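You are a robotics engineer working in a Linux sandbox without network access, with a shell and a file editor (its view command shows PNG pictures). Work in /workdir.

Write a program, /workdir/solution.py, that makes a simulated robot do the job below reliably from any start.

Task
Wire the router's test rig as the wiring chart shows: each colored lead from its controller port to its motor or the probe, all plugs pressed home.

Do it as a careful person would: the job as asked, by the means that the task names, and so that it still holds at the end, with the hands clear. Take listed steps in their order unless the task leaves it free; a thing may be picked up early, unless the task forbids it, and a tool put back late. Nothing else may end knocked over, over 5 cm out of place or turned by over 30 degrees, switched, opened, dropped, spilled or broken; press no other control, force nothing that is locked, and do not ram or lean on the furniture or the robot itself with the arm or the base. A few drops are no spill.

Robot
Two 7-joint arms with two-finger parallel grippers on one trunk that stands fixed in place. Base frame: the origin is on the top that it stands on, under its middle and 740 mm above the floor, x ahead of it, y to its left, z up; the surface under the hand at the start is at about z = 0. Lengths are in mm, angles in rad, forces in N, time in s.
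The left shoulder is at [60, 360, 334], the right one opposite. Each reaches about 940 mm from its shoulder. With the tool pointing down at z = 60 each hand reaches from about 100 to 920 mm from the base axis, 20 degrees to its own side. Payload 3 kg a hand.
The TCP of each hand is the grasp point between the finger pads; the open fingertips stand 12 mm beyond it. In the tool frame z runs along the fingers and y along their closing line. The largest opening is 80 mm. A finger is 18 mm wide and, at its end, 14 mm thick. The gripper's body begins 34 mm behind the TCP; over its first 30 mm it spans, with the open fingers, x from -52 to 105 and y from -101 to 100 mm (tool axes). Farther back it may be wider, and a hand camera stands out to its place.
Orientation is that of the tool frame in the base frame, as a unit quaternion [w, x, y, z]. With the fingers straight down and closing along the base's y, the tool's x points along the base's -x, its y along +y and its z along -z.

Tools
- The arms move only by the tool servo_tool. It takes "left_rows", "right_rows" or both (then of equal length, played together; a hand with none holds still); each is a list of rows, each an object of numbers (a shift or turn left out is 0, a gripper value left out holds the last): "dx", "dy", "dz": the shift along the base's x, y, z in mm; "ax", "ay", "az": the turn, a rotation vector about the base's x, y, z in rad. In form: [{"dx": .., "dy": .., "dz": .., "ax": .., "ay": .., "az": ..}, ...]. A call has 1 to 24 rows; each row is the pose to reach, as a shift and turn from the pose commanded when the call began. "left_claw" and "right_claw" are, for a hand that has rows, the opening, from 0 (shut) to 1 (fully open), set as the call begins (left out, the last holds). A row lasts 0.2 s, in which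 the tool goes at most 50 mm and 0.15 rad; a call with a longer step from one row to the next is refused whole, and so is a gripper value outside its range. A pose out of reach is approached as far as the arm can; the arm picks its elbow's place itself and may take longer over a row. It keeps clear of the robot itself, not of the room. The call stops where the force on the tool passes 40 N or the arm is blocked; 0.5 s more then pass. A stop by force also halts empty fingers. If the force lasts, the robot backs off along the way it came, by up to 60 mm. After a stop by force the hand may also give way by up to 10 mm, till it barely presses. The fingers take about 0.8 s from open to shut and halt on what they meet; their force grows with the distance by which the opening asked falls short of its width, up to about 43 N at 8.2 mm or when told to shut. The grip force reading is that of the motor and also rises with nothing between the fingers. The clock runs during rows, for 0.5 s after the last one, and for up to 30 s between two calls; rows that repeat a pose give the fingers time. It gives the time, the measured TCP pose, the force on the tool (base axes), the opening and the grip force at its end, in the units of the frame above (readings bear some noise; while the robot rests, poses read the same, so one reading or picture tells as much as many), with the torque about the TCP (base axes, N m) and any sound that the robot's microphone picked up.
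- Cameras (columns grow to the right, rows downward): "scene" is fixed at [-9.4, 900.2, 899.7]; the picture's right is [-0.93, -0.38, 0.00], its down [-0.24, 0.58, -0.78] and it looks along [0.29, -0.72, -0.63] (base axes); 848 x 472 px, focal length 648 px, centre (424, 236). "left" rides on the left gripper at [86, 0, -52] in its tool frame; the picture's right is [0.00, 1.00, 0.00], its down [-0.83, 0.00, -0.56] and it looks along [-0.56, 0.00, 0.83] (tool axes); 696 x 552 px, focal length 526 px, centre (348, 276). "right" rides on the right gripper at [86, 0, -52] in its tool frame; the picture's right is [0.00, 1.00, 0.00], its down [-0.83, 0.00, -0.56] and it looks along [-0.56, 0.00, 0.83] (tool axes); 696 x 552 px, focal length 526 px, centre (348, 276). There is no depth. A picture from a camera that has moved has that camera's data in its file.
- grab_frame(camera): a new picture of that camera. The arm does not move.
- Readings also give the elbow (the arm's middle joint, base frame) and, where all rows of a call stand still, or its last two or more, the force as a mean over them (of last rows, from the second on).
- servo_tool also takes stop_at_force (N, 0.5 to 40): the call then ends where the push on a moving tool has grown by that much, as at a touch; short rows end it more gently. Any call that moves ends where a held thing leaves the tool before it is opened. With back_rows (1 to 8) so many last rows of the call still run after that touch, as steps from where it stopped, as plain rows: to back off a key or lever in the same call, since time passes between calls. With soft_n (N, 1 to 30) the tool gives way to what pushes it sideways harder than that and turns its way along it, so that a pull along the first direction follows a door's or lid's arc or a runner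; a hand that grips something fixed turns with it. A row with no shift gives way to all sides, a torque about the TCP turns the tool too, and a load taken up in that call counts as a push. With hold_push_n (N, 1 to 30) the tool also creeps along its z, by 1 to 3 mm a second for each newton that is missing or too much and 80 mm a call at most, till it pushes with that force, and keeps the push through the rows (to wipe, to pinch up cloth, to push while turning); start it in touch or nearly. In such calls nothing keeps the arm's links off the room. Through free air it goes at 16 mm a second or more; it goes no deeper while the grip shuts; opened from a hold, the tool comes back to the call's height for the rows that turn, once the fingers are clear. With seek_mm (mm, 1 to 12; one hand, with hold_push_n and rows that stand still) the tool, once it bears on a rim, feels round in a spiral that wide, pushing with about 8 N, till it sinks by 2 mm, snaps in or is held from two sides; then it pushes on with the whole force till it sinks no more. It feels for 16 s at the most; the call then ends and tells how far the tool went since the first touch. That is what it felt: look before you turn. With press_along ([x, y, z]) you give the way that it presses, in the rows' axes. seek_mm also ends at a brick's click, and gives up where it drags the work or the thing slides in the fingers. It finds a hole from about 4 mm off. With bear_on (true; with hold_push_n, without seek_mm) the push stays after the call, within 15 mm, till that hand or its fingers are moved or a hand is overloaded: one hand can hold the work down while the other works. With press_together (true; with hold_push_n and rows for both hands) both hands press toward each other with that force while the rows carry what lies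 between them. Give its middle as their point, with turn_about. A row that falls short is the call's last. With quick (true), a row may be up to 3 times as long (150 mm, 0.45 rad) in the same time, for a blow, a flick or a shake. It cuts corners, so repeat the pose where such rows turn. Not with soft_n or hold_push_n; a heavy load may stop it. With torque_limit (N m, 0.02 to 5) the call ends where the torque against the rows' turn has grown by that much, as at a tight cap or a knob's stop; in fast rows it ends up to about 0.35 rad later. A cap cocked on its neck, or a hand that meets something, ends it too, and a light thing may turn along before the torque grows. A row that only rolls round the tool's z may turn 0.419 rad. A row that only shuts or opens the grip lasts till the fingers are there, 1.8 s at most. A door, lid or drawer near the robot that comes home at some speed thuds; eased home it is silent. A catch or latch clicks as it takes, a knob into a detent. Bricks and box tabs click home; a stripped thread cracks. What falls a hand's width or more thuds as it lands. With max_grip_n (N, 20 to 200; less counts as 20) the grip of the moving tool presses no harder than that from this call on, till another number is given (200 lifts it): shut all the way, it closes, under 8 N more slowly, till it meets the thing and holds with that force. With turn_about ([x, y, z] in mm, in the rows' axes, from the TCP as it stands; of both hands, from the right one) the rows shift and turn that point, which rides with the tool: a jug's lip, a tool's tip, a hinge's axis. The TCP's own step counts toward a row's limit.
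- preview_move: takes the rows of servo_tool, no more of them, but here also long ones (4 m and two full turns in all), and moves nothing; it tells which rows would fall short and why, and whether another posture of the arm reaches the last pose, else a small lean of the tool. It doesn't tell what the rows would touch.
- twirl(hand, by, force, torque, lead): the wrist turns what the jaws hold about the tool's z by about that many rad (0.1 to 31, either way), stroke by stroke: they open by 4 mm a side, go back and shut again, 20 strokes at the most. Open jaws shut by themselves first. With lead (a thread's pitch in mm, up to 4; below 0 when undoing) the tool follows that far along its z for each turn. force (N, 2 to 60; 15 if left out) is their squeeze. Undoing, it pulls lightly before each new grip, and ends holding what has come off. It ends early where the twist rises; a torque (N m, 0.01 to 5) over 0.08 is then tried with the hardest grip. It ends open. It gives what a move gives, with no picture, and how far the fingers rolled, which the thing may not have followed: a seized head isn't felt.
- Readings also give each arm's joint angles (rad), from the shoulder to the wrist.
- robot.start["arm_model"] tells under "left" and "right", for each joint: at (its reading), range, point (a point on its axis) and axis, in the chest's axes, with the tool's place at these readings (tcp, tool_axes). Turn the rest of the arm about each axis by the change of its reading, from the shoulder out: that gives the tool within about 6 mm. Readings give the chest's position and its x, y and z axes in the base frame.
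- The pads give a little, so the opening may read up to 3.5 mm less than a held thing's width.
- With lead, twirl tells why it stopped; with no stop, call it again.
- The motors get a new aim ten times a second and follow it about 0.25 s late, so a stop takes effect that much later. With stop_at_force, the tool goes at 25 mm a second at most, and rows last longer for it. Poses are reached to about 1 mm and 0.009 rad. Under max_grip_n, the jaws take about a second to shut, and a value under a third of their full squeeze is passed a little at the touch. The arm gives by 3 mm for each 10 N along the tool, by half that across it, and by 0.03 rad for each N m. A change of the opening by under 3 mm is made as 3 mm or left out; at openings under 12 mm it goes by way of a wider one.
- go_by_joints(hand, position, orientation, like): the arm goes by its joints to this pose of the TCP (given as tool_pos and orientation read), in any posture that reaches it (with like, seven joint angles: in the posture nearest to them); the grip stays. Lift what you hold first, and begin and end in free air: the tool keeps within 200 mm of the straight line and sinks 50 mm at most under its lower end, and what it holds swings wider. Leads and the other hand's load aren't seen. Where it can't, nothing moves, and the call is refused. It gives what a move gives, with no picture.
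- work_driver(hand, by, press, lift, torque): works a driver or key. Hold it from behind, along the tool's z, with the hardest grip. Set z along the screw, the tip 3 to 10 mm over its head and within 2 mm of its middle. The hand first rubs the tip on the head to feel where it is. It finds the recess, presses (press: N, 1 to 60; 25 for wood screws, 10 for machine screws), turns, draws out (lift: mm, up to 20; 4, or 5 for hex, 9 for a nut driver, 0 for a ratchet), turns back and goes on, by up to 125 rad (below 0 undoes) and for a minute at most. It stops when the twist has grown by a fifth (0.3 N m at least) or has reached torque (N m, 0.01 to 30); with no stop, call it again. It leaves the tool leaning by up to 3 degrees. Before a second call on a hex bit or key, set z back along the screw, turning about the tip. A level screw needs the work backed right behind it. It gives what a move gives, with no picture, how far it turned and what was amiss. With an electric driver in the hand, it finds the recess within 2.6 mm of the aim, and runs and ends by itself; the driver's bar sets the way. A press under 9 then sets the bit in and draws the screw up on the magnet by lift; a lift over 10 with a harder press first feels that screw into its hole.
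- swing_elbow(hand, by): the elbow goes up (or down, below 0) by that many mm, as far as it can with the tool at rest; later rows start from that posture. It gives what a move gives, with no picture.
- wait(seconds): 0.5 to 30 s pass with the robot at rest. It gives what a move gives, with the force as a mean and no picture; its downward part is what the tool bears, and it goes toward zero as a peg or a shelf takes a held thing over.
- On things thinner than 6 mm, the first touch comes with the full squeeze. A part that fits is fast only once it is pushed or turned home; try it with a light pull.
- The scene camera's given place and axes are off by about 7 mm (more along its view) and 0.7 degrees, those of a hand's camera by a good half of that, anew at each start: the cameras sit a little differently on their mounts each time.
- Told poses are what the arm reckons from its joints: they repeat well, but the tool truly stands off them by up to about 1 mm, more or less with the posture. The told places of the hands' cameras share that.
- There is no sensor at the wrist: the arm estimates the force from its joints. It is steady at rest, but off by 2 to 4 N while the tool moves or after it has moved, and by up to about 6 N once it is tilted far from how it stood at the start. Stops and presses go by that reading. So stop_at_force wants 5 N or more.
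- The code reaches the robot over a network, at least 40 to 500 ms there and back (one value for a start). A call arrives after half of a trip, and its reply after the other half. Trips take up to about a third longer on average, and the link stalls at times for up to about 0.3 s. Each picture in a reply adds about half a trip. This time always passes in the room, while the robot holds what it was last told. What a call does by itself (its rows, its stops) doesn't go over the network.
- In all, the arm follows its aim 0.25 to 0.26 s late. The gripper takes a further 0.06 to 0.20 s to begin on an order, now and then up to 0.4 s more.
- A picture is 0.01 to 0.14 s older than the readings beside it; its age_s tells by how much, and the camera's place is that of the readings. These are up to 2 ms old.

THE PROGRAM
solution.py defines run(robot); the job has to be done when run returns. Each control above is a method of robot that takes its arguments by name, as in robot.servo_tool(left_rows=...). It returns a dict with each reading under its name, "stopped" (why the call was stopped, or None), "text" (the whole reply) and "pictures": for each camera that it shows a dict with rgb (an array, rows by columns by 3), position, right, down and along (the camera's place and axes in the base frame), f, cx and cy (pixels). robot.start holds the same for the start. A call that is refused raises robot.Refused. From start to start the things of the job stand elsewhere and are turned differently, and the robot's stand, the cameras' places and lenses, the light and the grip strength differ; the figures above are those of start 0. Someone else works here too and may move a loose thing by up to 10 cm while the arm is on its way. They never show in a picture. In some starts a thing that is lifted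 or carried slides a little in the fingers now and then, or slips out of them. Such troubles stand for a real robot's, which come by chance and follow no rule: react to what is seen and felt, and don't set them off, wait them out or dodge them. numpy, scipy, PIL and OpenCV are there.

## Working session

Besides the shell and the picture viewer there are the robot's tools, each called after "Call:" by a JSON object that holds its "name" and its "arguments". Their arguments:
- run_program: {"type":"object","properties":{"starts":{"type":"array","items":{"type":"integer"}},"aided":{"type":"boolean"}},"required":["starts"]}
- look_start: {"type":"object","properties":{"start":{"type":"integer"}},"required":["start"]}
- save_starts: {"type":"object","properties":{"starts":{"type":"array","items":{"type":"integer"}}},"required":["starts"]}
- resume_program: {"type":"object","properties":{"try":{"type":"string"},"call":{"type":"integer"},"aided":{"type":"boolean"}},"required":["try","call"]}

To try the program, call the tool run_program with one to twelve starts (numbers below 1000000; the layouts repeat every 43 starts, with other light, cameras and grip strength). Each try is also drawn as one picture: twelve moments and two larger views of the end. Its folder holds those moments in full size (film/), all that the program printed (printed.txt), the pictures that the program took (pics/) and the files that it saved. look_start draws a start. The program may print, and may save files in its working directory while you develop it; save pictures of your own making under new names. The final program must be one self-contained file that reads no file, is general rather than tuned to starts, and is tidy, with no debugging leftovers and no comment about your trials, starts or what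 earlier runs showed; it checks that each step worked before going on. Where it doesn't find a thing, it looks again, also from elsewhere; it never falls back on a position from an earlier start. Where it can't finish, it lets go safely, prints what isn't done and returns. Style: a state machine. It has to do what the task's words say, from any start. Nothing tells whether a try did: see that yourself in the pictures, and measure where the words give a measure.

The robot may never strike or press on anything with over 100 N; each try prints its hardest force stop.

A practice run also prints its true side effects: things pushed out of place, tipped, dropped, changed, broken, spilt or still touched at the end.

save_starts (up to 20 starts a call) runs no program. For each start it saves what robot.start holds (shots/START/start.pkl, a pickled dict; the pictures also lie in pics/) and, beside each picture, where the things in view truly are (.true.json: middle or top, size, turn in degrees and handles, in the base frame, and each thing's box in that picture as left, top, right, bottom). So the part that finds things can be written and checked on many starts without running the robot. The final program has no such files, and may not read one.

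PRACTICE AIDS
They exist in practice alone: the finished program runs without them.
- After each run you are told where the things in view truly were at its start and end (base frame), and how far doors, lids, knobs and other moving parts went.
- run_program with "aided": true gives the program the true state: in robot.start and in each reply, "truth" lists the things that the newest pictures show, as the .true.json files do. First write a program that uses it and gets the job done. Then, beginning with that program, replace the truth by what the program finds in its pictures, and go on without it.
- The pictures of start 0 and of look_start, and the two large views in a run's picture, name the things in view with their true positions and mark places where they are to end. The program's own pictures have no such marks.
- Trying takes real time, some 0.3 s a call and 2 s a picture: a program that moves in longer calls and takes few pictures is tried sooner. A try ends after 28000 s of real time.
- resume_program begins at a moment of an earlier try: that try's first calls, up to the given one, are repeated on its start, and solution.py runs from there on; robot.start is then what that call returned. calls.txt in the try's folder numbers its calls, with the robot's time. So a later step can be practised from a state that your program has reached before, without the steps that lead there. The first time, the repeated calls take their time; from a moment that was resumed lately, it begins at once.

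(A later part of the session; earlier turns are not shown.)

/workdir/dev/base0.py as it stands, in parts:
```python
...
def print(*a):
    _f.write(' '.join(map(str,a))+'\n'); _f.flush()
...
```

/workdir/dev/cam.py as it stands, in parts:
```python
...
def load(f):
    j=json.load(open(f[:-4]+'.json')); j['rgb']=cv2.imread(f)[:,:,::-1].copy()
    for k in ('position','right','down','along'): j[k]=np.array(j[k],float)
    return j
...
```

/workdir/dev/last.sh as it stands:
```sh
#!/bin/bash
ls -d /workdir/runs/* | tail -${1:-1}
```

```bash
cd /workdir; for D in $(dev/last.sh 6); do echo $D; tail -2 $D/log.txt | sed 's/array//g; s/  */ /g; s/np.True_/T/g; s/np.False_/F/g'; grep -c -e reach -e stopped $D/log.txt; done; tail -6 $D/log.txt | head -2
```

```text
/workdir/runs/012_start10
31.73275876045227 True {'left': ([-1.99, 2.67, -9.33, -2.87, -5.47, 1. ]), 'right': ([-1.78, -4.03, 5.91, -4.71, -0.39, -0.25])} [474.98 0. 0. ] -2.710547310128284e-05 [('X', F, ([ 475. , -365.9, 45.7])), ('PROBE', F, ([ 475. , -240.9, 45.7])), ('PROBE', T, ([ 475. , -108.7, 45.7])), ('Z', T, ([475. , -56.7, 45.7])), ('Y', T, ([475. , -4.6, 45.7])), ('X', T, ([475. , 47.4, 45.7])), ('Z', F, ([475. , 180.1, 45.7])), ('Y', F, ([475. , 305.4, 45.7]))]
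real 1798192060.538816 1798192137.780421
0
/workdir/runs/012_start19
35.09115672111511 True {'left': ([ 0.81, -0.15, 7.16, 4.08, 2.43, -1.3 ]), 'right': ([-2.83, 1.3 , 1.34, 2.23, 1.96, -7.46])} [474.29 0. 0. ] -0.000843761358086526 [('X', F, ([ 474. , -365.1, 45.4])), ('PROBE', F, ([ 474.1, -240.1, 45.4])), ('PROBE', T, ([ 474.2, -108.2, 45.4])), ('Z', T, ([474.2, -56.3, 45.4])), ('Y', T, ([474.3, -4.3, 45.4])), ('X', T, ([474.3, 47.7, 45.4])), ('Z', F, ([474.4, 179.7, 45.4])), ('Y', F, ([474.5, 304.8, 45.4]))]
real 1798192034.263149 1798192120.217174
0
/workdir/runs/012_start22
30.103768348693848 True {'left': ([-2.62, 1.19, 1.18, -4.52, 3.73, 5.1 ]), 'right': ([-1.21, 2.75, 2.52, 2.25, -5.99, -2.96])} [474.95 0. 0. ] -0.0011244430644127277 [('X', F, ([ 474.5, -365.2, 45.6])), ('PROBE', F, ([ 474.7, -240.4, 45.6])), ('PROBE', T, ([ 474.8, -108.7, 45.6])), ('Z', T, ([474.9, -56.8, 45.6])), ('Y', T, ([474.9, -5.1, 45.6])), ('X', T, ([475. , 46.8, 45.6])), ('Z', F, ([475.1, 178.5, 45.6])), ('Y', F, ([475.3, 303.1, 45.6]))]
real 1798192062.8259609 1798192139.051936
0
/workdir/runs/012_start34
28.44635534286499 True {'left': ([-1.2 , 0.91, -2.34, 1.19, -1.89, 6.36]), 'right': ([-0.38, 1.43, 4.7 , 5.33, 2.43, -4.23])} [475.21 0. 0. ] 0.0016152000363662763 [('X', F, ([ 475.8, -364.3, 45.4])), ('PROBE', F, ([ 475.6, -239.6, 45.4])), ('PROBE', T, ([ 475.4, -107.6, 45.4])), ('Z', T, ([475.3, -55.7, 45.4])), ('Y', T, ([475.2, -3.7, 45.4])), ('X', T, ([475.1, 48.4, 45.4])), ('Z', F, ([474.9, 180.6, 45.4])), ('Y', F, ([474.7, 305.6, 45.4]))]
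real 1798192031.0921097 1798192108.2910814
0
/workdir/runs/012_start41
36.67160248756409 False {'left': ([ 0.31, -0.93, -0.48, 0.16, 2.3 , 5.85]), 'right': ([-2.78, -1.48, -0.1 , -3.11, 0.48, 3.67])} [474.5 0. 0. ] -0.0016596909303755452 [('X', F, ([ 474.1, -265.6, 45.4])), ('PROBE', F, ([ 474.3, -140.7, 45.4])), ('PROBE', T, ([474.5, -8.8, 45.4])), ('Z', T, ([474.6, 42.5, 45.4])), ('Y', T, ([474.7, 94.5, 45.4])), ('X', T, ([474.7, 146.5, 45.4])), ('Z', F, ([475. , 278.6, 45.4]))]
real 1798192033.5122828 1798192122.368105
0
/workdir/runs/012_start5
39.519044399261475 True {'left': ([ 2.4 , 0.34, -1.26, 6.2 , 1.36, -6.64]), 'right': ([-0.49, -0.52, -3.68, -0.54, 0.83, 3.63])} [475.07 0. 0. ] -0.0010582918511422355 [('X', F, ([ 474.7, -365.6, 45.9])), ('PROBE', F, ([ 474.8, -240.6, 45.9])), ('PROBE', T, ([ 475. , -108.6, 45.9])), ('Z', T, ([475. , -56.5, 45.9])), ('Y', T, ([475.1, -4.5, 45.9])), ('X', T, ([475.1, 47.6, 45.9])), ('Z', F, ([475.3, 179.8, 45.9])), ('Y', F, ([475.4, 305. , 45.9]))]
real 1798192033.7651443 1798192131.4403534
0
   #21 servo t=28.3 l n=12 [414.5, 400.0, 379.3] F [1.4, -1.4, -0.6] w 79.9 j [0.6, -1.0, -0.7, 2.7, -0.3, 1.0, -2.9]   
   #21 servo t=28.3 r n=12 [415.4, -399.5, 379.6] F [1.1, 1.5, -1.2] w 79.9 j [0.5, -1.0, -0.7, 2.7, -0.3, 1.0, -3.0]   
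```

```bash
cd /workdir; ls; ls dev dev/src; cat dev/build.sh; cat dev/src/a_head.py dev/src/b_camera.py
```

```text
__pycache__
dev
pics
runs
shots
solution.py
start0
dev:
ba0.py
base0.py
build.sh
cam.py
core.py
devlog.py
g.png
grid.py
last.sh
m0.png
m1.png
m2.png
m3.png
mont.py
src
tail_collect.py

dev/src:
a_head.py
b_camera.py
c_rig.py
e_arm.py
#!/bin/bash
cd /workdir
cat dev/src/*.py > dev/core.py
if [ -n "$1" ]; then cat dev/core.py dev/devlog.py dev/tail_$1.py > solution.py; else cp dev/core.py solution.py; fi
python3 -m py_compile solution.py && echo built $(wc -l < solution.py)
"""Wire the router's test rig: each lead from its controller port to its motor or the probe.

Both hand cameras are first calibrated on the sockets' white rims, which also locates the sockets.
Then one plug after the other is found, gripped by its sides, measured in the hand and pressed home.
A plug that lies where the hand has no room for that grip is first moved to a free place.
Lengths are in mm, angles in rad, forces in N; poses are in the base frame.
"""
import itertools
from dataclasses import dataclass, field

import cv2
import numpy as np
from scipy.ndimage import map_coordinates
from scipy.optimize import least_squares
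from scipy.spatial.transform import Rotation

CHART = {"red": "X", "green": "Y", "blue": "Z", "yellow": "PROBE"}
HANDS = {"left": 1, "right": -1}
UP = np.array([0.0, 0.0, 1.0])

# The rig. Depths count from the plane of the sockets.
SOCKET_HEIGHT = 46.0
RIM = np.array([28.9, 21.2])
BOARD_LEDGE, BOARD_HEIGHT, BOARD_DEPTH = 5.0, 15.0, 125.0
CONTROLLER_TOP, DEVICE_TOP = 88.0, 78.0

# The plugs, measured from the middle of the colored body.
BODY_LENGTH, FLAT_WIDTH, BODY_HEIGHT = 31.0, 20.0, 15.0
NOSE_TIP, TAIL_END = 27.0, 28.0
SEATED_DEPTH = 17.0
LEAD_SPAN = 600.0


def unit(v):
    return np.asarray(v, float) / np.linalg.norm(v, axis=-1, keepdims=True)


def turn(axis, angle):
    return Rotation.from_rotvec(unit(axis) * angle).as_matrix()


def rotvec(matrix):
    return Rotation.from_matrix(matrix).as_rotvec()


def wrap(angle):
    return (angle + np.pi) % (2 * np.pi) - np.pi


def level(heading):
    return np.array([np.cos(heading), np.sin(heading), 0.0])


def tool_axes(heading, lean):
    """Fingers down, the camera on the side of `heading`, the fingertips leaning that way by `lean`."""
    return turn(UP, heading) @ turn([0, 1, 0], -lean) @ np.diag([1.0, -1.0, -1.0])


# ---------------------------------------------------------------- cameras

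class View:
    """A picture with its camera's pose; `mount` is that camera's error (shift in mm, turn in mrad)."""

    def __init__(self, picture, mount=np.zeros(6)):
        self.picture = picture
        self.rgb = np.asarray(picture["rgb"])
        self.focal = picture["f"]
        self.centre = np.array([picture["cx"], picture["cy"]])
        told = np.column_stack([picture["right"], picture["down"], picture["along"]])
        self.position = np.array(picture["position"]) + told @ mount[:3]
        self.axes = told @ Rotation.from_rotvec(mount[3:] / 1000).as_matrix()

    def project(self, points):
        local = (np.asarray(points) - self.position) @ self.axes
        return self.centre + self.focal * local[..., :2] / np.maximum(local[..., 2:], 1.0)

    def rays(self, pixels):
        flat = (np.asarray(pixels) - self.centre) / self.focal
        return np.concatenate([flat, np.ones(flat.shape[:-1] + (1,))], -1) @ self.axes.T

    def on_plane(self, pixels, point, normal):
        rays = self.rays(pixels)
        return self.position + rays * (((point - self.position) @ normal) / (rays @ normal))[..., None]

    def at_height(self, pixels, z):
        return self.on_plane(pixels, z * UP, UP)

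    def shows(self, points, margin=0):
        pixels = self.project(points)
        return np.all((pixels > margin) & (pixels < np.array(self.rgb.shape[1::-1]) - margin), -1)


def sample(image, pixels, order=1):
    return map_coordinates(image, [pixels[..., 1] - 0.5, pixels[..., 0] - 0.5], order=order, mode="nearest")


def falling_edges(image, pixels, normals, reach):
    """Offsets along `normals` at which `image` falls most steeply, and by how much it falls there."""
    steps = np.arange(-reach - 2, reach + 2.01, 0.5)
    profile = sample(image, pixels[:, None] + steps[None, :, None] * normals[:, None])
    slope = -np.gradient(profile, axis=1)
    peak = slope[:, 4:-4].argmax(1) + 4
    top = slope[np.arange(len(peak)), peak]
    near = np.abs(steps[None] - steps[peak][:, None]) < 2.1
    weight = np.clip(slope - 0.35 * top[:, None], 0, None) * near + 1e-9 * near
    return (weight * steps).sum(1) / weight.sum(1), (slope * near).sum(1)
```

```bash
cd /workdir; cat dev/src/c_rig.py dev/src/e_arm.py dev/devlog.py dev/tail_collect.py
```

```text
# ---------------------------------------------------------------- the rig

@dataclass
class Socket:
    label: str
    on_controller: bool
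    point: np.ndarray
    filled: bool = False

    @property
    def name(self):
        if self.on_controller:
            return f"the controller's {self.label} port"
        return "the probe" if self.label == "PROBE" else f"the {self.label} motor"


def find_rims(view):
    """The white socket rims in a view: rough middle, points on the four edges and the side of each."""
    grey = view.rgb.astype(np.float32).mean(2)
    smooth = cv2.GaussianBlur(grey, (0, 0), 0.7)
    ahead = np.array([1.0, 0.0, 0.0])
    rims = []
    for threshold in range(45, 225, 12):
        contours, tree = cv2.findContours((smooth > threshold).astype(np.uint8), cv2.RETR_CCOMP,
                                          cv2.CHAIN_APPROX_NONE)
        for contour, links in zip(contours, tree[0] if contours else []):
            if links[3] >= 0 or links[2] < 0 or not 50 < len(contour) < 900:
                continue
            pixels = contour[:, 0] + 0.5
            rays = unit(view.rays(pixels))
            if rays[:, 0].min() < 0.2 or rays[:, 2].max() > -0.2:
                continue
            middle = view.at_height(pixels.mean(0), SOCKET_HEIGHT)
            outline = view.on_plane(pixels, middle, ahead)
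            size = np.ptp(outline[:, 1:], axis=0)
            middle = (outline.max(0) + outline.min(0)) / 2
            if (np.abs(size / RIM - 1).max() < 0.2 and view.shows(outline, 6).all()
                    and cv2.contourArea(outline[:, 1:].astype(np.float32)) > 0.88 * size.prod()
                    and all(np.linalg.norm(middle - rim[0]) > 15 for rim in rims)):
                rims.append((middle, *rim_edges(view, grey, middle, size)))
    return rims


def rim_edges(view, grey, middle, size):
    run = np.linspace(-1, 1, 8)[:, None]
    sides = np.repeat([[1, 0], [-1, 0], [0, 1], [0, -1]], len(run), axis=0).astype(float)
    along = np.abs(sides[:, ::-1])
    points = middle + np.pad(sides * size / 2 + along * np.tile(run, (4, 1)) * (size / 2 - 4.5), ((0, 0), (1, 0)))
    pixels = view.project(points)
    normals = unit(view.project(points + np.pad(along, ((0, 0), (1, 0)))) - pixels)[:, ::-1] * [1, -1]
    outward = view.project(points + np.pad(sides, ((0, 0), (1, 0)))) - pixels
    normals *= np.sign((outward * normals).sum(1))[:, None]
    return pixels + falling_edges(grey, pixels, normals, 3)[0][:, None] * normals, sides


def read_label(view, point, across):
    """How well each label fits the socket at `point`: a round hole is a probe's, the others bear a letter."""
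    grey = view.rgb.astype(np.float32).mean(2)

    def patch(height, half_width, half_height):
        u, v = np.meshgrid(np.linspace(half_width, -half_width, 40), np.linspace(half_height, -half_height, 40))
        return sample(grey, view.project(point + u[..., None] * across + (v[..., None] + height) * UP))

    face = patch(0, 12, 3)
    beside_hole = (face[:, 9:12].mean() + face[:, 28:31].mean()) / 2
    if beside_hole > (face[15:25, 18:22].mean() + face[:, :2].mean()) / 2:
        return {"PROBE": 1.0}
    strokes = {"X": [(0, 0, 1, 1), (1, 0, 0, 1)],
               "Y": [(0, 0, 0.5, 0.55), (1, 0, 0.5, 0.55), (0.5, 0.55, 0.5, 1)],
               "Z": [(0, 0, 1, 0), (1, 0, 0, 1), (0, 1, 1, 1)]}
    scores = dict.fromkeys(strokes, 0.0)
    for height, half in itertools.product(np.arange(18, 31, 1.0), (7.0, 8.0, 9.0, 10.0)):
        seen = patch(height, 0.9 * half, half).astype(np.float32)
        for letter, lines in strokes.items():
            drawn = np.zeros((40, 40), np.float32)
            for x0, y0, x1, y1 in (6 + 27 * np.array(lines)).round().astype(int).tolist():
                cv2.line(drawn, (x0, y0), (x1, y1), 1.0, 4)
            scores[letter] = max(scores[letter], float(cv2.matchTemplate(seen, drawn, cv2.TM_CCOEFF_NORMED)[0, 0]))
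    return scores


class Rig:
    """The sockets and the errors of the hand cameras, fitted together to views from several poses."""

    def __init__(self, shots):
        seen = [(hand, picture, rim) for hand, picture in shots for rim in find_rims(View(picture))]
        self.sockets, self.mounts = [], {hand: np.zeros(6) for hand in HANDS}
        if len(seen) < 8:
            return
        face = np.median([rim[0][0] for _, _, rim in seen])
        seen = sorted((s for s in seen if abs(s[2][0][0] - face) < 45), key=lambda s: s[2][0][1])
        places = np.array([rim[0][1] for _, _, rim in seen])
        groups = np.concatenate([[0], np.cumsum(np.diff(places) > 20)])
        guess = np.concatenate([np.zeros(12), [face, SOCKET_HEIGHT, 0, 0],
                                [places[groups == g].mean() for g in range(groups[-1] + 1)]])
        fit = least_squares(self.misfit, guess, args=(seen, groups), loss="soft_l1", f_scale=0.3, max_nfev=40).x
        misfit = self.misfit(fit, seen, groups)[:32 * len(seen)].reshape(len(seen), -1)
        good = np.sqrt((misfit ** 2).mean(1)) < 1.0
        seen, groups = [s for s, keep in zip(seen, good) if keep], groups[good]
        if len(seen) < 8:
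            return
        fit = least_squares(self.misfit, fit, args=(seen, groups), loss="soft_l1", f_scale=0.3, max_nfev=20).x
        self.mounts = {"left": fit[:6], "right": fit[6:12]}
        self.origin, self.heading = np.array([fit[12], 0.0, 0.0]), fit[14] / 1000
        self.axes = turn(UP, self.heading)
        self.sightings = {hand: len({id(p) for h, p, _ in seen if h == hand}) for hand in HANDS}
        points = {g: self.origin + fit[16 + g] * self.axes[:, 1] + fit[13] * UP for g in set(groups)}
        for g, point in points.items():
            votes = {}
            for hand, picture, _ in (s for s, group in zip(seen, groups) if group == g):
                for label, score in read_label(View(picture, self.mounts[hand]), point, self.axes[:, 1]).items():
                    votes[label] = votes.get(label, 0) + score ** 4
            in_row = sum(np.linalg.norm(point - other) < 70 for other in points.values()) > 1
            self.sockets.append(Socket(max(votes, key=votes.get), in_row, point))

    @staticmethod
    def misfit(x, seen, groups):
        axes = turn(UP, x[14] / 1000)
        errors = []
        for (hand, picture, (_, pixels, sides)), group in zip(seen, groups):
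            view = View(picture, x[:6] if hand == "left" else x[6:12])
            middle = np.array([x[12], 0, x[13]]) + x[16 + group] * axes[:, 1]
            local = (view.on_plane(pixels, middle, axes[:, 0]) - middle) @ axes[:, 1:]
            sight = middle - view.position
            foreshortening = np.where(sides[:, 0] != 0, 1.0, np.hypot(*unit(sight)[:2]))
            scale = view.focal / np.linalg.norm(sight) * foreshortening
            errors.append(((local * sides).sum(1) - np.abs(sides) @ RIM / 2) * scale - x[15])
        return np.concatenate(errors + [x[:12] / 30, [x[13] - SOCKET_HEIGHT]])

    @property
    def complete(self):
        found = sorted((s.label, s.on_controller) for s in self.sockets)
        wanted = sorted(itertools.product(CHART.values(), (False, True)))
        return found == wanted and min(self.sightings.values()) >= 4

    def socket(self, color, on_controller):
        return next(s for s in self.sockets if s.label == CHART[color] and s.on_controller == on_controller)

    def local(self, points):
        """Depth behind the sockets' plane, place along the rig, height."""
        return (np.asarray(points) - self.origin) @ self.axes


# ---------------------------------------------------------------- arms

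class Arm:
    """One arm: straight moves through waypoints, each a (position, axes) pair, and its camera."""

    def __init__(self, robot, hand):
        self.robot, self.hand, self.side = robot, hand, HANDS[hand]
        self.mount = np.zeros(6)
        self.home = (np.array([415.0, 400.0 * self.side, 380.0]),
                     turn([1, 0, 0], -0.3 * self.side) @ tool_axes(0, 0.25))
        self.home_joints = [0.15, -0.8, -0.35, 2.7, 0.0, 1.0, -3.2]
        self.shoulder = (np.array(robot.start["chest position"])
                         + np.array(robot.start["chest axes"]).T @ robot.start["arm_model"][hand]["point"][1])
        self.note(robot.start)

    def note(self, reply, aim=None):
        """Take over a reply's readings. Rows count from `self.aim`, the pose last commanded."""
        self.reply = reply
        w, x, y, z = reply[f"{self.hand}_orientation"]
        self.position = np.array(reply[f"{self.hand}_tool_pos"])
        self.axes = Rotation.from_quat([x, y, z, w]).as_matrix()
        self.force = np.array(reply[f"{self.hand}_contact_force"])
        self.width = reply[f"{self.hand}_grip_width"]
        self.joints = np.array(reply[f"{self.hand}_joint angles"])
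        self.aim = aim if aim is not None and self.is_at(aim, 1.3, 0.012) else (self.position, self.axes)

    def is_at(self, pose, shift, angle):
        return (np.linalg.norm(self.position - pose[0]) < shift
                and np.linalg.norm(rotvec(self.axes @ pose[1].T)) < angle)

    def row(self, pose):
        values = np.concatenate([pose[0] - self.aim[0], rotvec(pose[1] @ self.aim[1].T)])
        return dict(zip(("dx", "dy", "dz", "ax", "ay", "az"), values.tolist()))

    def steps(self, waypoints, stride):
        poses, (p0, r0) = [], self.aim
        for p1, r1 in waypoints:
            twist = rotvec(r1 @ r0.T)
            count = int(np.ceil(max(np.linalg.norm(p1 - p0) / stride, np.linalg.norm(twist) / 0.14, 0.5)))
            poses += [(p0 + (p1 - p0) * s, Rotation.from_rotvec(twist * s).as_matrix() @ r0)
                      for s in np.arange(1, count + 1) / count]
            p0, r0 = p1, r1
        return poses

    def servo(self, poses, opening=None, **options):
        if opening is not None:
            options[f"{self.hand}_claw"] = opening / 80
        self.note(self.robot.servo_tool(**{f"{self.hand}_rows": [self.row(p) for p in poses]}, **options), poses[-1])

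    @property
    def hindered(self):
        return bool(self.reply["stopped"]) or any("out of reach" in key for key in self.reply)

    def move(self, waypoints, stride=45.0, **options):
        """Returns whether the arm got through unhindered."""
        poses = self.steps(waypoints, stride)
        for first in range(0, len(poses), 20):
            self.servo(poses[first:first + 20], **options)
            if self.hindered:
                return False
            if self.aim is not poses[min(first + 20, len(poses)) - 1] and first + 20 < len(poses):
                self.aim = poses[first + 19]
        return True

    def shift(self, offset, **options):
        return self.move([(self.aim[0] + offset, self.aim[1])], **options)

    def grip(self, opening):
        self.servo([self.aim], opening)

    def can_follow(self, waypoints):
        try:
            reply = self.robot.preview_move(**{f"{self.hand}_rows": [self.row(p) for p in waypoints]})
        except self.robot.Refused:
            return False
        return "fall short" not in reply["text"]

    def go_by_joints(self, pose, like):
        x, y, z, w = Rotation.from_matrix(pose[1]).as_quat().tolist()
        try:
            self.note(self.robot.go_by_joints(hand=self.hand, position=pose[0].tolist(), orientation=[w, x, y, z],
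                                              like=[float(j) for j in like]), pose)
        except self.robot.Refused:
            return False
        return self.is_at(pose, 10, 0.1)

    def look(self):
        return View(self.robot.grab_frame(camera=self.hand)["pictures"][self.hand], self.mount)


def move_together(robot, goals):
    """Move both arms at once, each straight to its pose."""
    count = max(len(arm.steps([pose], 45.0)) for arm, pose in goals)
    starts = [arm.aim for arm, _ in goals]
    for first in range(0, count, 20):
        shares = np.arange(first + 1, min(first + 20, count) + 1) / count
        paths = [[(p0 + (p1 - p0) * s, Rotation.from_rotvec(rotvec(r1 @ r0.T) * s).as_matrix() @ r0) for s in shares]
                 for (p0, r0), (_, (p1, r1)) in zip(starts, goals)]
        reply = robot.servo_tool(**{f"{arm.hand}_rows": [arm.row(p) for p in path]
                                    for (arm, _), path in zip(goals, paths)})
        for (arm, _), path in zip(goals, paths):
            arm.note(reply, path[-1])
        if any(arm.hindered for arm, _ in goals):
            return False
    return True



# ---- dev logging
import pickle as _pk, time as _time, builtins as _bi
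np.set_printoptions(precision=2, suppress=True, linewidth=170)
_LOG = open('log.txt', 'w'); _SHOTS = []; _T0 = _time.time()
def log(*a):
    _LOG.write(' '.join(map(str, a)) + '\n'); _LOG.flush()
class Spy:
    def __init__(s, r): s.r = r; s.start = r.start; s.Refused = r.Refused; s.n = 0; s.last = r.start; s.truth = None; s.tag = ''
    def __getattr__(s, name):
        def f(**kw):
            s.n += 1
            try: r = getattr(s.r, name)(**kw)
            except s.Refused as e:
                log('   #%d %s REFUSED %s' % (s.n, name, e)); raise
            if name == 'grab_frame':
                s.truth = r.get('truth'); c = kw['camera']
                p = dict(r['pictures'][c]); p['rgb'] = cv2.imencode('.png', np.asarray(p['rgb']))[1]
                rec = dict(n=s.n, cam=c, pic=p, truth=s.truth, tag=s.tag, state={k: v for k, v in s.last.items() if k.startswith(c + '_')})
                with open('shots.pkl', 'ab') as fh: _pk.dump(rec, fh)
                log('   #%d pic %s' % (s.n, c))
            elif name == 'preview_move': log('   #%d preview' % s.n, r['text'][:150])
            else:
                s.last = r
                ex = {k: v for k, v in r.items() if k not in ('t', 'chest position', 'chest axes', 'pictures', 'text', 'stopped', 'truth') and not k.startswith(('left_', 'right_', 'left joints', 'right joints', 'stopped in'))}
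                for h in ('left', 'right'):
                    if h + '_rows' in kw or kw.get('hand') == h:
                        log('   #%d %s t=%s %s n=%d' % (s.n, name[:5], r['t'], h[0], len(kw.get(h + '_rows', []))), r[h + '_tool_pos'], 'F', r[h + '_contact_force'], 'w', r[h + '_grip_width'], 'j', np.round(r[h + '_joint angles'], 1).tolist(), {k: v for k, v in kw.items() if k in ('hold_push_n', 'seek_mm', 'stop_at_force')} or '', (r['stopped'] or '')[:110], ex or '')
            return r
        return f
CALIBRATION_POSES = [(385, 180, 220, 0.0, 0.1), (430, 270, 135, 0.0, 0.1), (420, 230, 135, 0.7, 0.0), (420, 200, 135, -0.7, 0.0),
                     (490, 230, 170, 0.0, -0.25), (430, 170, 200, -0.5, 0.0)]
def run(robot):
    robot = Spy(robot); t0=_time.time()
    arms = [Arm(robot, h) for h in HANDS]
    move_together(robot, [(a, (np.array([420., 230*a.side, max(340, a.position[2])]), a.axes)) for a in arms])
    shots = []
    for x, y, z, yaw, lean in CALIBRATION_POSES:
        move_together(robot, [(a, (np.array([x, y*a.side, z], float), tool_axes(np.pi + yaw*a.side, -lean))) for a in arms])
        shots += [(a.hand, a.look().picture) for a in arms]
    move_together(robot, [(a, (np.array([430., 300*a.side, 330]), tool_axes(np.pi - 1.6*a.side, 0))) for a in arms])
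    move_together(robot, [(a, a.home) for a in arms])
    for a in arms: a.look()
    t=_time.time(); rig = Rig(shots)
    log(_time.time()-t, rig.complete, rig.mounts, rig.origin, rig.heading, [(s.label, s.on_controller, s.point.round(1)) for s in rig.sockets])
    log('real', t0, _time.time())
```

```bash
cd /workdir; cat dev/grid.py dev/cam.py dev/last.sh; ls runs; nproc; free -g; cat shots/41/pics/*scene.true.json | head -c 3000; ls shots/41 shots/41/pics
```

```text
import sys,cv2,numpy as np
out=sys.argv[1]; nc=int(sys.argv[2]); sc=float(sys.argv[3]); ims=[]
for f in sys.argv[4:]:
    im=cv2.imread(f); 
    c=np.zeros((552,696,3),np.uint8)
    if im.shape[1]!=696: im=cv2.resize(im,(696,int(im.shape[0]*696/im.shape[1])),interpolation=cv2.INTER_AREA)
    c[:im.shape[0]]=im[:552]
    c=cv2.resize(c,None,fx=sc,fy=sc,interpolation=cv2.INTER_AREA)
    cv2.putText(c,f.split('/')[-1][:-4],(3,15),0,0.5,(255,0,255),1); ims.append(c)
while len(ims)%nc: ims.append(ims[0]*0)
cv2.imwrite(out,np.vstack([np.hstack(ims[i:i+nc]) for i in range(0,len(ims),nc)]))
import numpy as np, json, cv2
def load(f):
    j=json.load(open(f[:-4]+'.json')); j['rgb']=cv2.imread(f)[:,:,::-1].copy()
    for k in ('position','right','down','along'): j[k]=np.array(j[k],float)
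    return j
def ray(c,u,v):
    d=c['along']+c['right']*(u-c['cx'])/c['f']+c['down']*(v-c['cy'])/c['f']; return d/np.linalg.norm(d)
def tri(obs):
    A=np.zeros((3,3));b=np.zeros(3)
    for c,u,v in obs:
        d=ray(c,u,v);M=np.eye(3)-np.outer(d,d);A+=M;b+=M@c['position']
    return np.linalg.solve(A,b)
def proj(c,P):
    d=np.asarray(P,float)-c['position'];z=d@c['along']
    return np.stack([c['cx']+c['f']*(d@c['right'])/z,c['cy']+c['f']*(d@c['down'])/z],-1)
def hit(c,u,v,ax,val):
    d=ray(c,u,v);return c['position']+d*(val-c['position'][ax])/d[ax]
def rect(c,o,a,b,na,nb,s):
    g=np.array(o,float)+np.arange(na)[None,:,None]/s*np.array(a)+np.arange(nb)[:,None,None]/s*np.array(b)
    uv=proj(c,g).astype(np.float32)
    return cv2.remap(c['rgb'],uv[...,0]-.5,uv[...,1]-.5,cv2.INTER_CUBIC)
from scipy.spatial.transform import Rotation as Rot
def corr(c,k):
    c=dict(c);B=np.c_[c['right'],c['down'],c['along']];c['position']=c['position']+B@np.array(k[:3]);B=B@Rot.from_rotvec(np.array(k[3:6])/1000).as_matrix()
    c['right'],c['down'],c['along']=B.T;return c
K0={'left':[-0.41,0.15,10.91,-1.58,-3.74,-1.96],'right':[-0.6,-4.23,-3.33,4.84,-3.46,-2.79]}
def L0(f): return corr(load(f),K0['left' if 'left' in f else 'right'])
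def ticks(im,o1,o2,s,d1,d2,step=10):
    im=np.ascontiguousarray(im)
    for ax,(o,d) in enumerate(((o1,d1),(o2,d2))):
        n=im.shape[1-ax]
        for v in range(-1000,1000,step):
            p=int(round((v-o)*d*s))
            if 0<=p<n:
                if ax==0: cv2.line(im,(p,0),(p,8),(255,0,255),1);cv2.putText(im,str(v),(p-10,20),0,.35,(255,0,255),1)
                else: cv2.line(im,(0,p),(8,p),(255,0,255),1);cv2.putText(im,str(v),(10,p+4),0,.35,(255,0,255),1)
    return im
#!/bin/bash
ls -d /workdir/runs/* | tail -${1:-1}
002_start1
005_start0
006_start0
007_start0
008_start0
009_start0
010_start0
010_start10
011_start3
012_start10
012_start19
012_start22
012_start34
012_start41
012_start5
2
               total        used        free      shared  buff/cache   available
Mem:               3           0           3           0           0           3
Swap:              0           0           0
{"time_s": 0.0, "things": [{"name": "green lead", "centre": [241.0, 87.0, 3.0], "corners": [[247.0, -196.0, 7.0], [247.0, -196.0, 7.0], [235.0, 370.0, 7.0], [235.0, 370.0, 7.0]], "top_z": 7.0, "box": [277, 183, 367, 357]}, {"name": "green plug", "centre": [234.0, 395.0, 8.0], "size": [20.0, 15.0, 54.0], "yaw": 1.0, "tilt": 90, "foot_top_z": [0.0, 15.0], "box": [269, 171, 281, 184]}, {"name": "green plug", "centre": [248.0, -221.0, 8.0], "size": [20.0, 15.0, 54.0], "yaw": -179.0, "tilt": 90, "foot_top_z": [0.0, 15.0], "box": [364, 356, 383, 385]}, {"name": "yellow lead", "centre": [395.0, 164.0, 4.0], "corners": [[364.0, -115.0, 8.0], [439.0, 442.0, 7.0], [439.0, 442.0, 7.0], [364.0, -115.0, 8.0]], "top_z": 8.0, "box": [347, 149, 410, 301]}, {"name": "yellow plug", "centre": [444.0, 467.0, 7.0], "size": [15.0, 15.0, 54.0], "yaw": -12.0, "tilt": 90, "foot_top_z": [-1.0, 16.0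], "box": [342, 139, 349, 150]}, {"name": "yellow plug", "centre": [365.0, -140.0, 8.0], "size": [15.0, 15.0, 54.0], "yaw": -177.0, "tilt": 89, "foot_top_z": [0.0, 16.0], "box": [408, 300, 424, 322]}, {"name": "red lead", "centre": [427.0, -110.0, 37.0], "corners": [[324.0, -306.0, 7.0], [605.0, -117.0, 30.0], [477.0, -23.0, 90.0], [329.0, -203.0, 3.0]], "top_z": 92.0, "box": [405, 219, 520, 392]}, {"name": "red plug", "centre": [620.0, -134.0, 19.0], "size": [20.0, 15.0, 54.0], "yaw": 176.0, "tilt": 63, "foot_top_z": [-4.0, 41.0], "box": [518, 253, 543, 272]}, {"name": "red plug", "centre": [321.0, -331.0, 8.0], "size": [20.0, 15.0, 54.0], "yaw": 173.0, "tilt": 90, "foot_top_z": [0.0, 15.0], "box": [435, 391, 454, 425]}, {"name": "blue lead", "centre": [400.0, 35.0, 4.0], "corners": [[377.0, -247.0, 7.0], [440.0, 314.0, 7.0], [440.0, 314.0, 7.0], [377.0, -247.0, 7.0]], "top_z": 7.0, "box": [365, 174, 450, 351]}, {"name": "blue plug", "centre": [447.0, 338.0, 8.0], "size": [20.0, 15.0, 54.0], "yaw": -16.0, "tilt": 90, "foot_top_z": [0.0, 15.0], "box": [360, 161, 369, 175]}, {"name": "blue plug", "centre": [376.0, -272.0, 8.0], "size": [20.0, 15.0, 54.0], "yaw": 176.0, "tilt": 90, "foot_top_z": [0.0, 15.0], "box": [447, 350, 467, 380]}, {"name": "wiring chart", "centre": [732.0, 33.0, 133.0], "size": [420.0, 193.0, 265.0], "yaw": -89.0, "tilt": 0, "foot_top_z": [0.0, 265.0], "box": [451, 60, 647, 279]}]}shots/41:
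pics
start.pkl

shots/41/pics:
000_left.json
000_left.png
000_left.true.json
000_right.json
000_right.png
000_right.true.json
000_scene.json
000_scene.png
000_scene.true.json
```

View /workdir/start0/pics/000_scene.png

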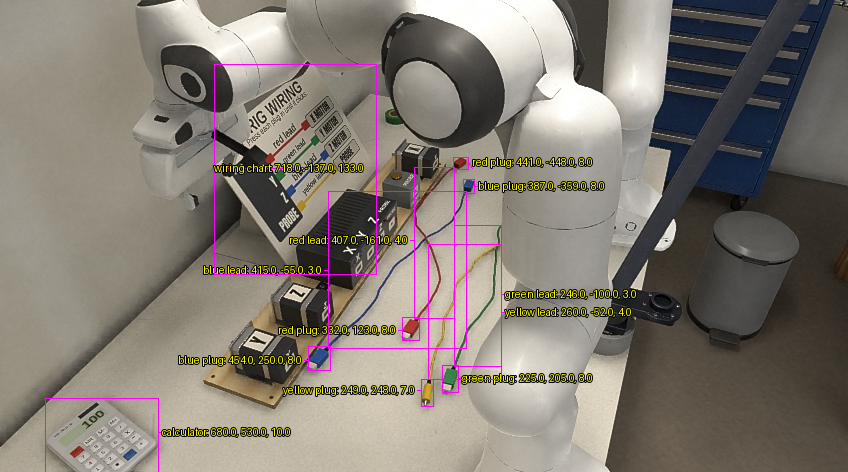

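```bash
cd /workdir; cat > dev/layouts.py <<'E'
import json,glob,numpy as np
def plugs(s):
    out=[]
    for cam in ('scene','left','right'):
        for t in json.load(open(f'/workdir/shots/{s}/pics/000_{cam}.true.json'))['things']:
            if t['name'].endswith('plug') and not any(o['name']==t['name'] and np.linalg.norm(np.array(o['centre'])-t['centre'])<3 for o in out): out.append(t)
    return out
if __name__=='__main__':
    for s in range(43):
        P=plugs(s); P.sort(key=lambda t:(t['name'],-t['centre'][1]))
        print(s,' '.join('%s(%d,%d,h%d%s)'%(t['name'][0],t['centre'][0],t['centre'][1],(t['yaw']+90+180)%360-180,'' if abs(t['tilt']-90)<4 and t['centre'][2]<10 else ' z%d t%d'%(t['centre'][2],t['tilt'])) for t in P))
E
python3 dev/layouts.py
```

```text
0 b(454,250,h84) b(387,-359,h-86) g(225,205,h95) r(332,123,h87) r(441,-448,h-107) y(249,248,h104)
1 b(392,351,h91) b(406,-265,h-89) g(416,160,h93) g(307,-440,h-99) r(338,226,h91) r(378,-386,h-82) y(321,357,h88) y(299,-258,h-92)
2 b(468,342,h87) b(435,-273,h-93) g(215,203,h92) g(238,-413,h-88) r(355,150,h88) r(331,-466,h-92) y(347,358,h84) y(284,-254,h-96)
3 b(387,362,h96) b(448,-251,h-84) g(212,432,h89) r(354,250,h93) r(387,-365,h-87) y(344,467,h85)
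4 b(458,324,h84) b(387,-284,h-96) g(247,252,h86) g(200,-363,h-94) r(412,194,h83) r(400,-412,h-100) y(354,264,h97) y(443,-341,h-82)
5 b(430,242,h79) b(345,-365,h-90) g(240,126,h90) g(238,-490,h-90) r(333,372,h93) r(425,-234,h-82) y(396,311,h71) y(275,-286,h-101)
6 b(374,269,h92) b(403,-341,h-73) g(161,257,h99) g(255,-352,h-81) r(433,183,h82) r(343,-419,h-91) y(262,327,h95) y(313,-286,h-85)
7 b(427,274,h90) b(408,-341,h-92) g(210,328,h94) g(250,-287,h-86) r(377,197,h99) r(314,-414,h-101) y(344,400,h88) y(320,-215,h-92)
8 b(336,268,h99) b(440,-336,h-82) g(151,214,h103) g(289,-386,h-77) r(345,354,h105) r(450,-250,h-80) y(428,356,h83) y(317,-248,h-101)
9 b(379,302,h88) b(354,-313,h-92) g(210,245,h99) g(305,-364,h-81) r(458,320,h89) r(447,-296,h-91) y(343,485,h87) y(312,-129,h-93)
10 b(436,201,h76 z12 t93) b(312,-403,h-102) g(203,231,h90) g(205,-385,h-90) r(427,380,h91) r(456,-232,h-87) y(462,274,h91) y(397,-338,h-97)
11 b(394,422,h101) b(403,-191,h-87) g(257,450,h91) g(264,-166,h-89) r(328,301,h95) r(386,-312,h-85) y(338,505,h99) y(451,-90,h-95)
12 b(448,305,h104) b(380,-292,h-88) g(259,211,h89) g(273,-395,h-97) r(418,207,h88) r(441,-407,h-88) y(303,192,h-96) y(185,-411,h73)
13 b(371,394,h95) b(453,-212,h-83) g(249,344,h81) r(448,285,h77) r(362,-323,h-98) y(292,438,h92) y(319,-177,h-88)
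14 b(400,314,h90) b(401,-298,h-99) g(164,195,h99) g(258,-414,h-81) r(355,142,h85) r(429,-453,h-96) y(415,222,h79) y(349,-387,h-107)
15 b(377,212,h72) b(353,-393,h-100) g(197,-309,h-92) r(444,344,h80) r(337,-261,h-103) y(297,-315,h-90)
16 b(415,297,h89) b(397,-318,h-94) g(236,227,h95) g(293,-386,h-85) r(432,217,h90) r(419,-399,h-87) y(367,301,h90) y(359,-315,h-92)
17 b(416,277,h87) b(395,-328,h-99) g(246,177,h93) g(275,-438,h-87) r(446,188,h86) r(342,-420,h-99) y(370,255,h82) y(285,-355,h-98)
18 b(416,279,h75) b(364,-331,h-88) g(226,244,h86) g(180,-371,h-94) r(444,198,h68) r(306,-399,h-97) y(431,-231,h-85)
19 b(444,391,h91) b(456,-225,h-89) g(317,167,h93) g(339,-448,h-88) r(338,256,h88) r(357,-358,h-89) y(373,308,h103) y(314,-293,h-111)
20 b(456,412,h89) b(446,-204,h-91) g(264,145,h93) g(293,-471,h-87) r(317,198,h91) r(401,-404,h-82) y(377,309,h87) y(306,-303,h-95)
21 b(436,360,h104) b(384,-236,h-82) g(211,218,h90) r(347,214,h85) y(391,381,h94) y(435,-227,h-95)
22 b(400,239,h91) b(423,-373,h-96) g(258,163,h94) g(304,-451,h-86) r(459,230,h84) r(363,-373,h-93) y(346,313,h99) y(452,-290,h-88)
23 b(351,349,h111) b(451,-255,h-76) g(258,211,h98) g(345,-399,h-82) r(426,258,h91) r(425,-352,h-84) y(393,445,h82) y(302,-163,h-101)
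24 b(457,366,h86) b(406,-238,h-82) g(392,381,h87) g(360,-234,h-93) r(413,121,h84) y(274,215,h99) y(366,-394,h-81)
25 b(392,218,h91) b(404,-398,h-89) g(315,128,h82) g(259,-476,h-86) r(365,125,h91) r(377,-491,h-89) y(196,276,h101) y(331,-317,h-89)
26 b(339,246,h98) b(435,-363,h-78) g(251,131,h84) g(186,-482,h-96) r(435,179,h91) r(369,-423,h-96) y(277,227,h94) y(321,-387,h-86)
27 b(395,339,h91) b(403,-277,h-89) g(316,166,h97) g(401,-441,h-82) r(353,264,h90) r(352,-350,h-89) y(246,364,h93) y(280,-251,h-87)
28 b(406,288,h87) b(369,-327,h-93) g(222,-338,h-86) r(422,195,h89) r(406,-421,h-91) y(287,-224,h-87)
29 b(341,359,h100) b(456,-246,h-83) g(209,228,h94) g(250,-386,h-86) r(443,292,h89) r(435,-319,h-91) y(374,239,h91) y(388,-376,h-89)
30 b(419,281,h81) b(325,-319,h-89) g(254,255,h88) g(214,-358,h-94) r(323,225,h96) r(390,-386,h-84) y(200,360,h88) y(296,-236,h-82)
31 b(462,415,h87) b(428,-200,h-93) g(184,307,h95) g(242,-306,h-85) r(359,142,h47) r(371,-422,h-79) y(310,290,h86) y(373,-320,h-81)
32 b(417,304,h88) b(395,-312,h-92) g(231,130,h101) g(345,-475,h-79) r(460,261,h88) r(441,-354,h-92) y(328,244,h92) y(346,-372,h-88)
33 b(457,-306,h-83) g(243,148,h93) g(274,-467,h-87) r(453,161,h60) r(338,-433,h-96) y(423,-244,h-64)
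34 b(413,257,h85) b(397,-355,h-79) g(169,362,h97) g(247,-249,h-83) r(455,177,h80) r(341,-426,h-94) y(373,436,h81) y(274,-172,h-99)
35 b(468,353,h88) b(447,-263,h-92) g(330,326,h82) g(233,-282,h-97) r(440,82,h85) r(348,-526,h-99) y(265,259,h93) y(293,-354,h-87)
36 b(419,294,h91) b(386,-318,h-94) g(268,221,h93) g(300,-394,h-87) r(340,352,h90) r(438,-250,h-78) y(289,-213,h-101)
37 b(391,399,h89) b(369,-217,h-98) g(249,123,h95) g(301,-491,h-85) r(453,366,h90) r(455,-250,h-90) y(427,197,h84) y(367,-414,h-96)
38 b(336,272,h96) b(397,-341,h-84) g(243,236,h89) r(455,100,h88) r(438,-515,h-92) y(281,289,h94) y(320,-325,h-86)
39 b(334,371,h97) b(412,-240,h-83) g(164,245,h97) g(237,-366,h-83) r(326,211,h96) r(391,-401,h-84) y(255,300,h96) y(323,-312,h-84)
40 b(345,309,h93) b(375,-306,h-89) g(256,360,h90) g(259,-254,h-89) r(361,146,h86) r(338,-469,h-92) y(305,284,h85)
41 b(447,338,h74) b(376,-272,h-94) g(234,395,h91) g(248,-221,h-89) r(620,-134,h-94 z19 t63) r(321,-331,h-97) y(444,467,h78) y(365,-140,h-87)
42 b(385,230,h82) b(452,-374,h-88) g(286,389,h84) r(460,137,h88) r(438,-476,h-84) y(442,220,h87) y(368,-389,h-100)
```

```bash
cd /workdir; cat > dev/ld.py <<'E'
import pickle,cv2,numpy as np
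def load(run):
    out=[]
    with open(f'/workdir/runs/{run}/shots.pkl','rb') as f:
        while True:
            try: r=pickle.load(f)
            except EOFError: break
            r['pic']['rgb']=cv2.imdecode(r['pic']['rgb'],cv2.IMREAD_COLOR); out.append(r)
    return out
def sheet(ims,nc,sc,out,labels=None):
    ims=[cv2.resize(np.ascontiguousarray(i),None,fx=sc,fy=sc,interpolation=cv2.INTER_AREA if sc<1 else cv2.INTER_CUBIC) for i in ims]
    h=max(i.shape[0] for i in ims);w=max(i.shape[1] for i in ims)
    cs=[]
    for k,i in enumerate(ims):
        c=np.zeros((h,w,3),np.uint8);c[:i.shape[0],:i.shape[1]]=i if i.ndim==3 else i[...,None]
        if labels: cv2.putText(c,str(labels[k]),(3,14),0,0.45,(255,0,255),1)
        cs.append(c)
    while len(cs)%nc: cs.append(cs[0]*0)
    cv2.imwrite(out,np.vstack([np.hstack(cs[i:i+nc]) for i in range(0,len(cs),nc)])[:,:,::-1])
E
cd dev; python3 -c "
from ld import *
ims=[]
for s in (41,10,22,34,19,5):
    R=load(f'012_start{s}'); ims+=[R[-2]['pic']['rgb'],R[-1]['pic']['rgb']]
sheet(ims,4,0.7,'g.png')
"
```

```text
(no output)
```

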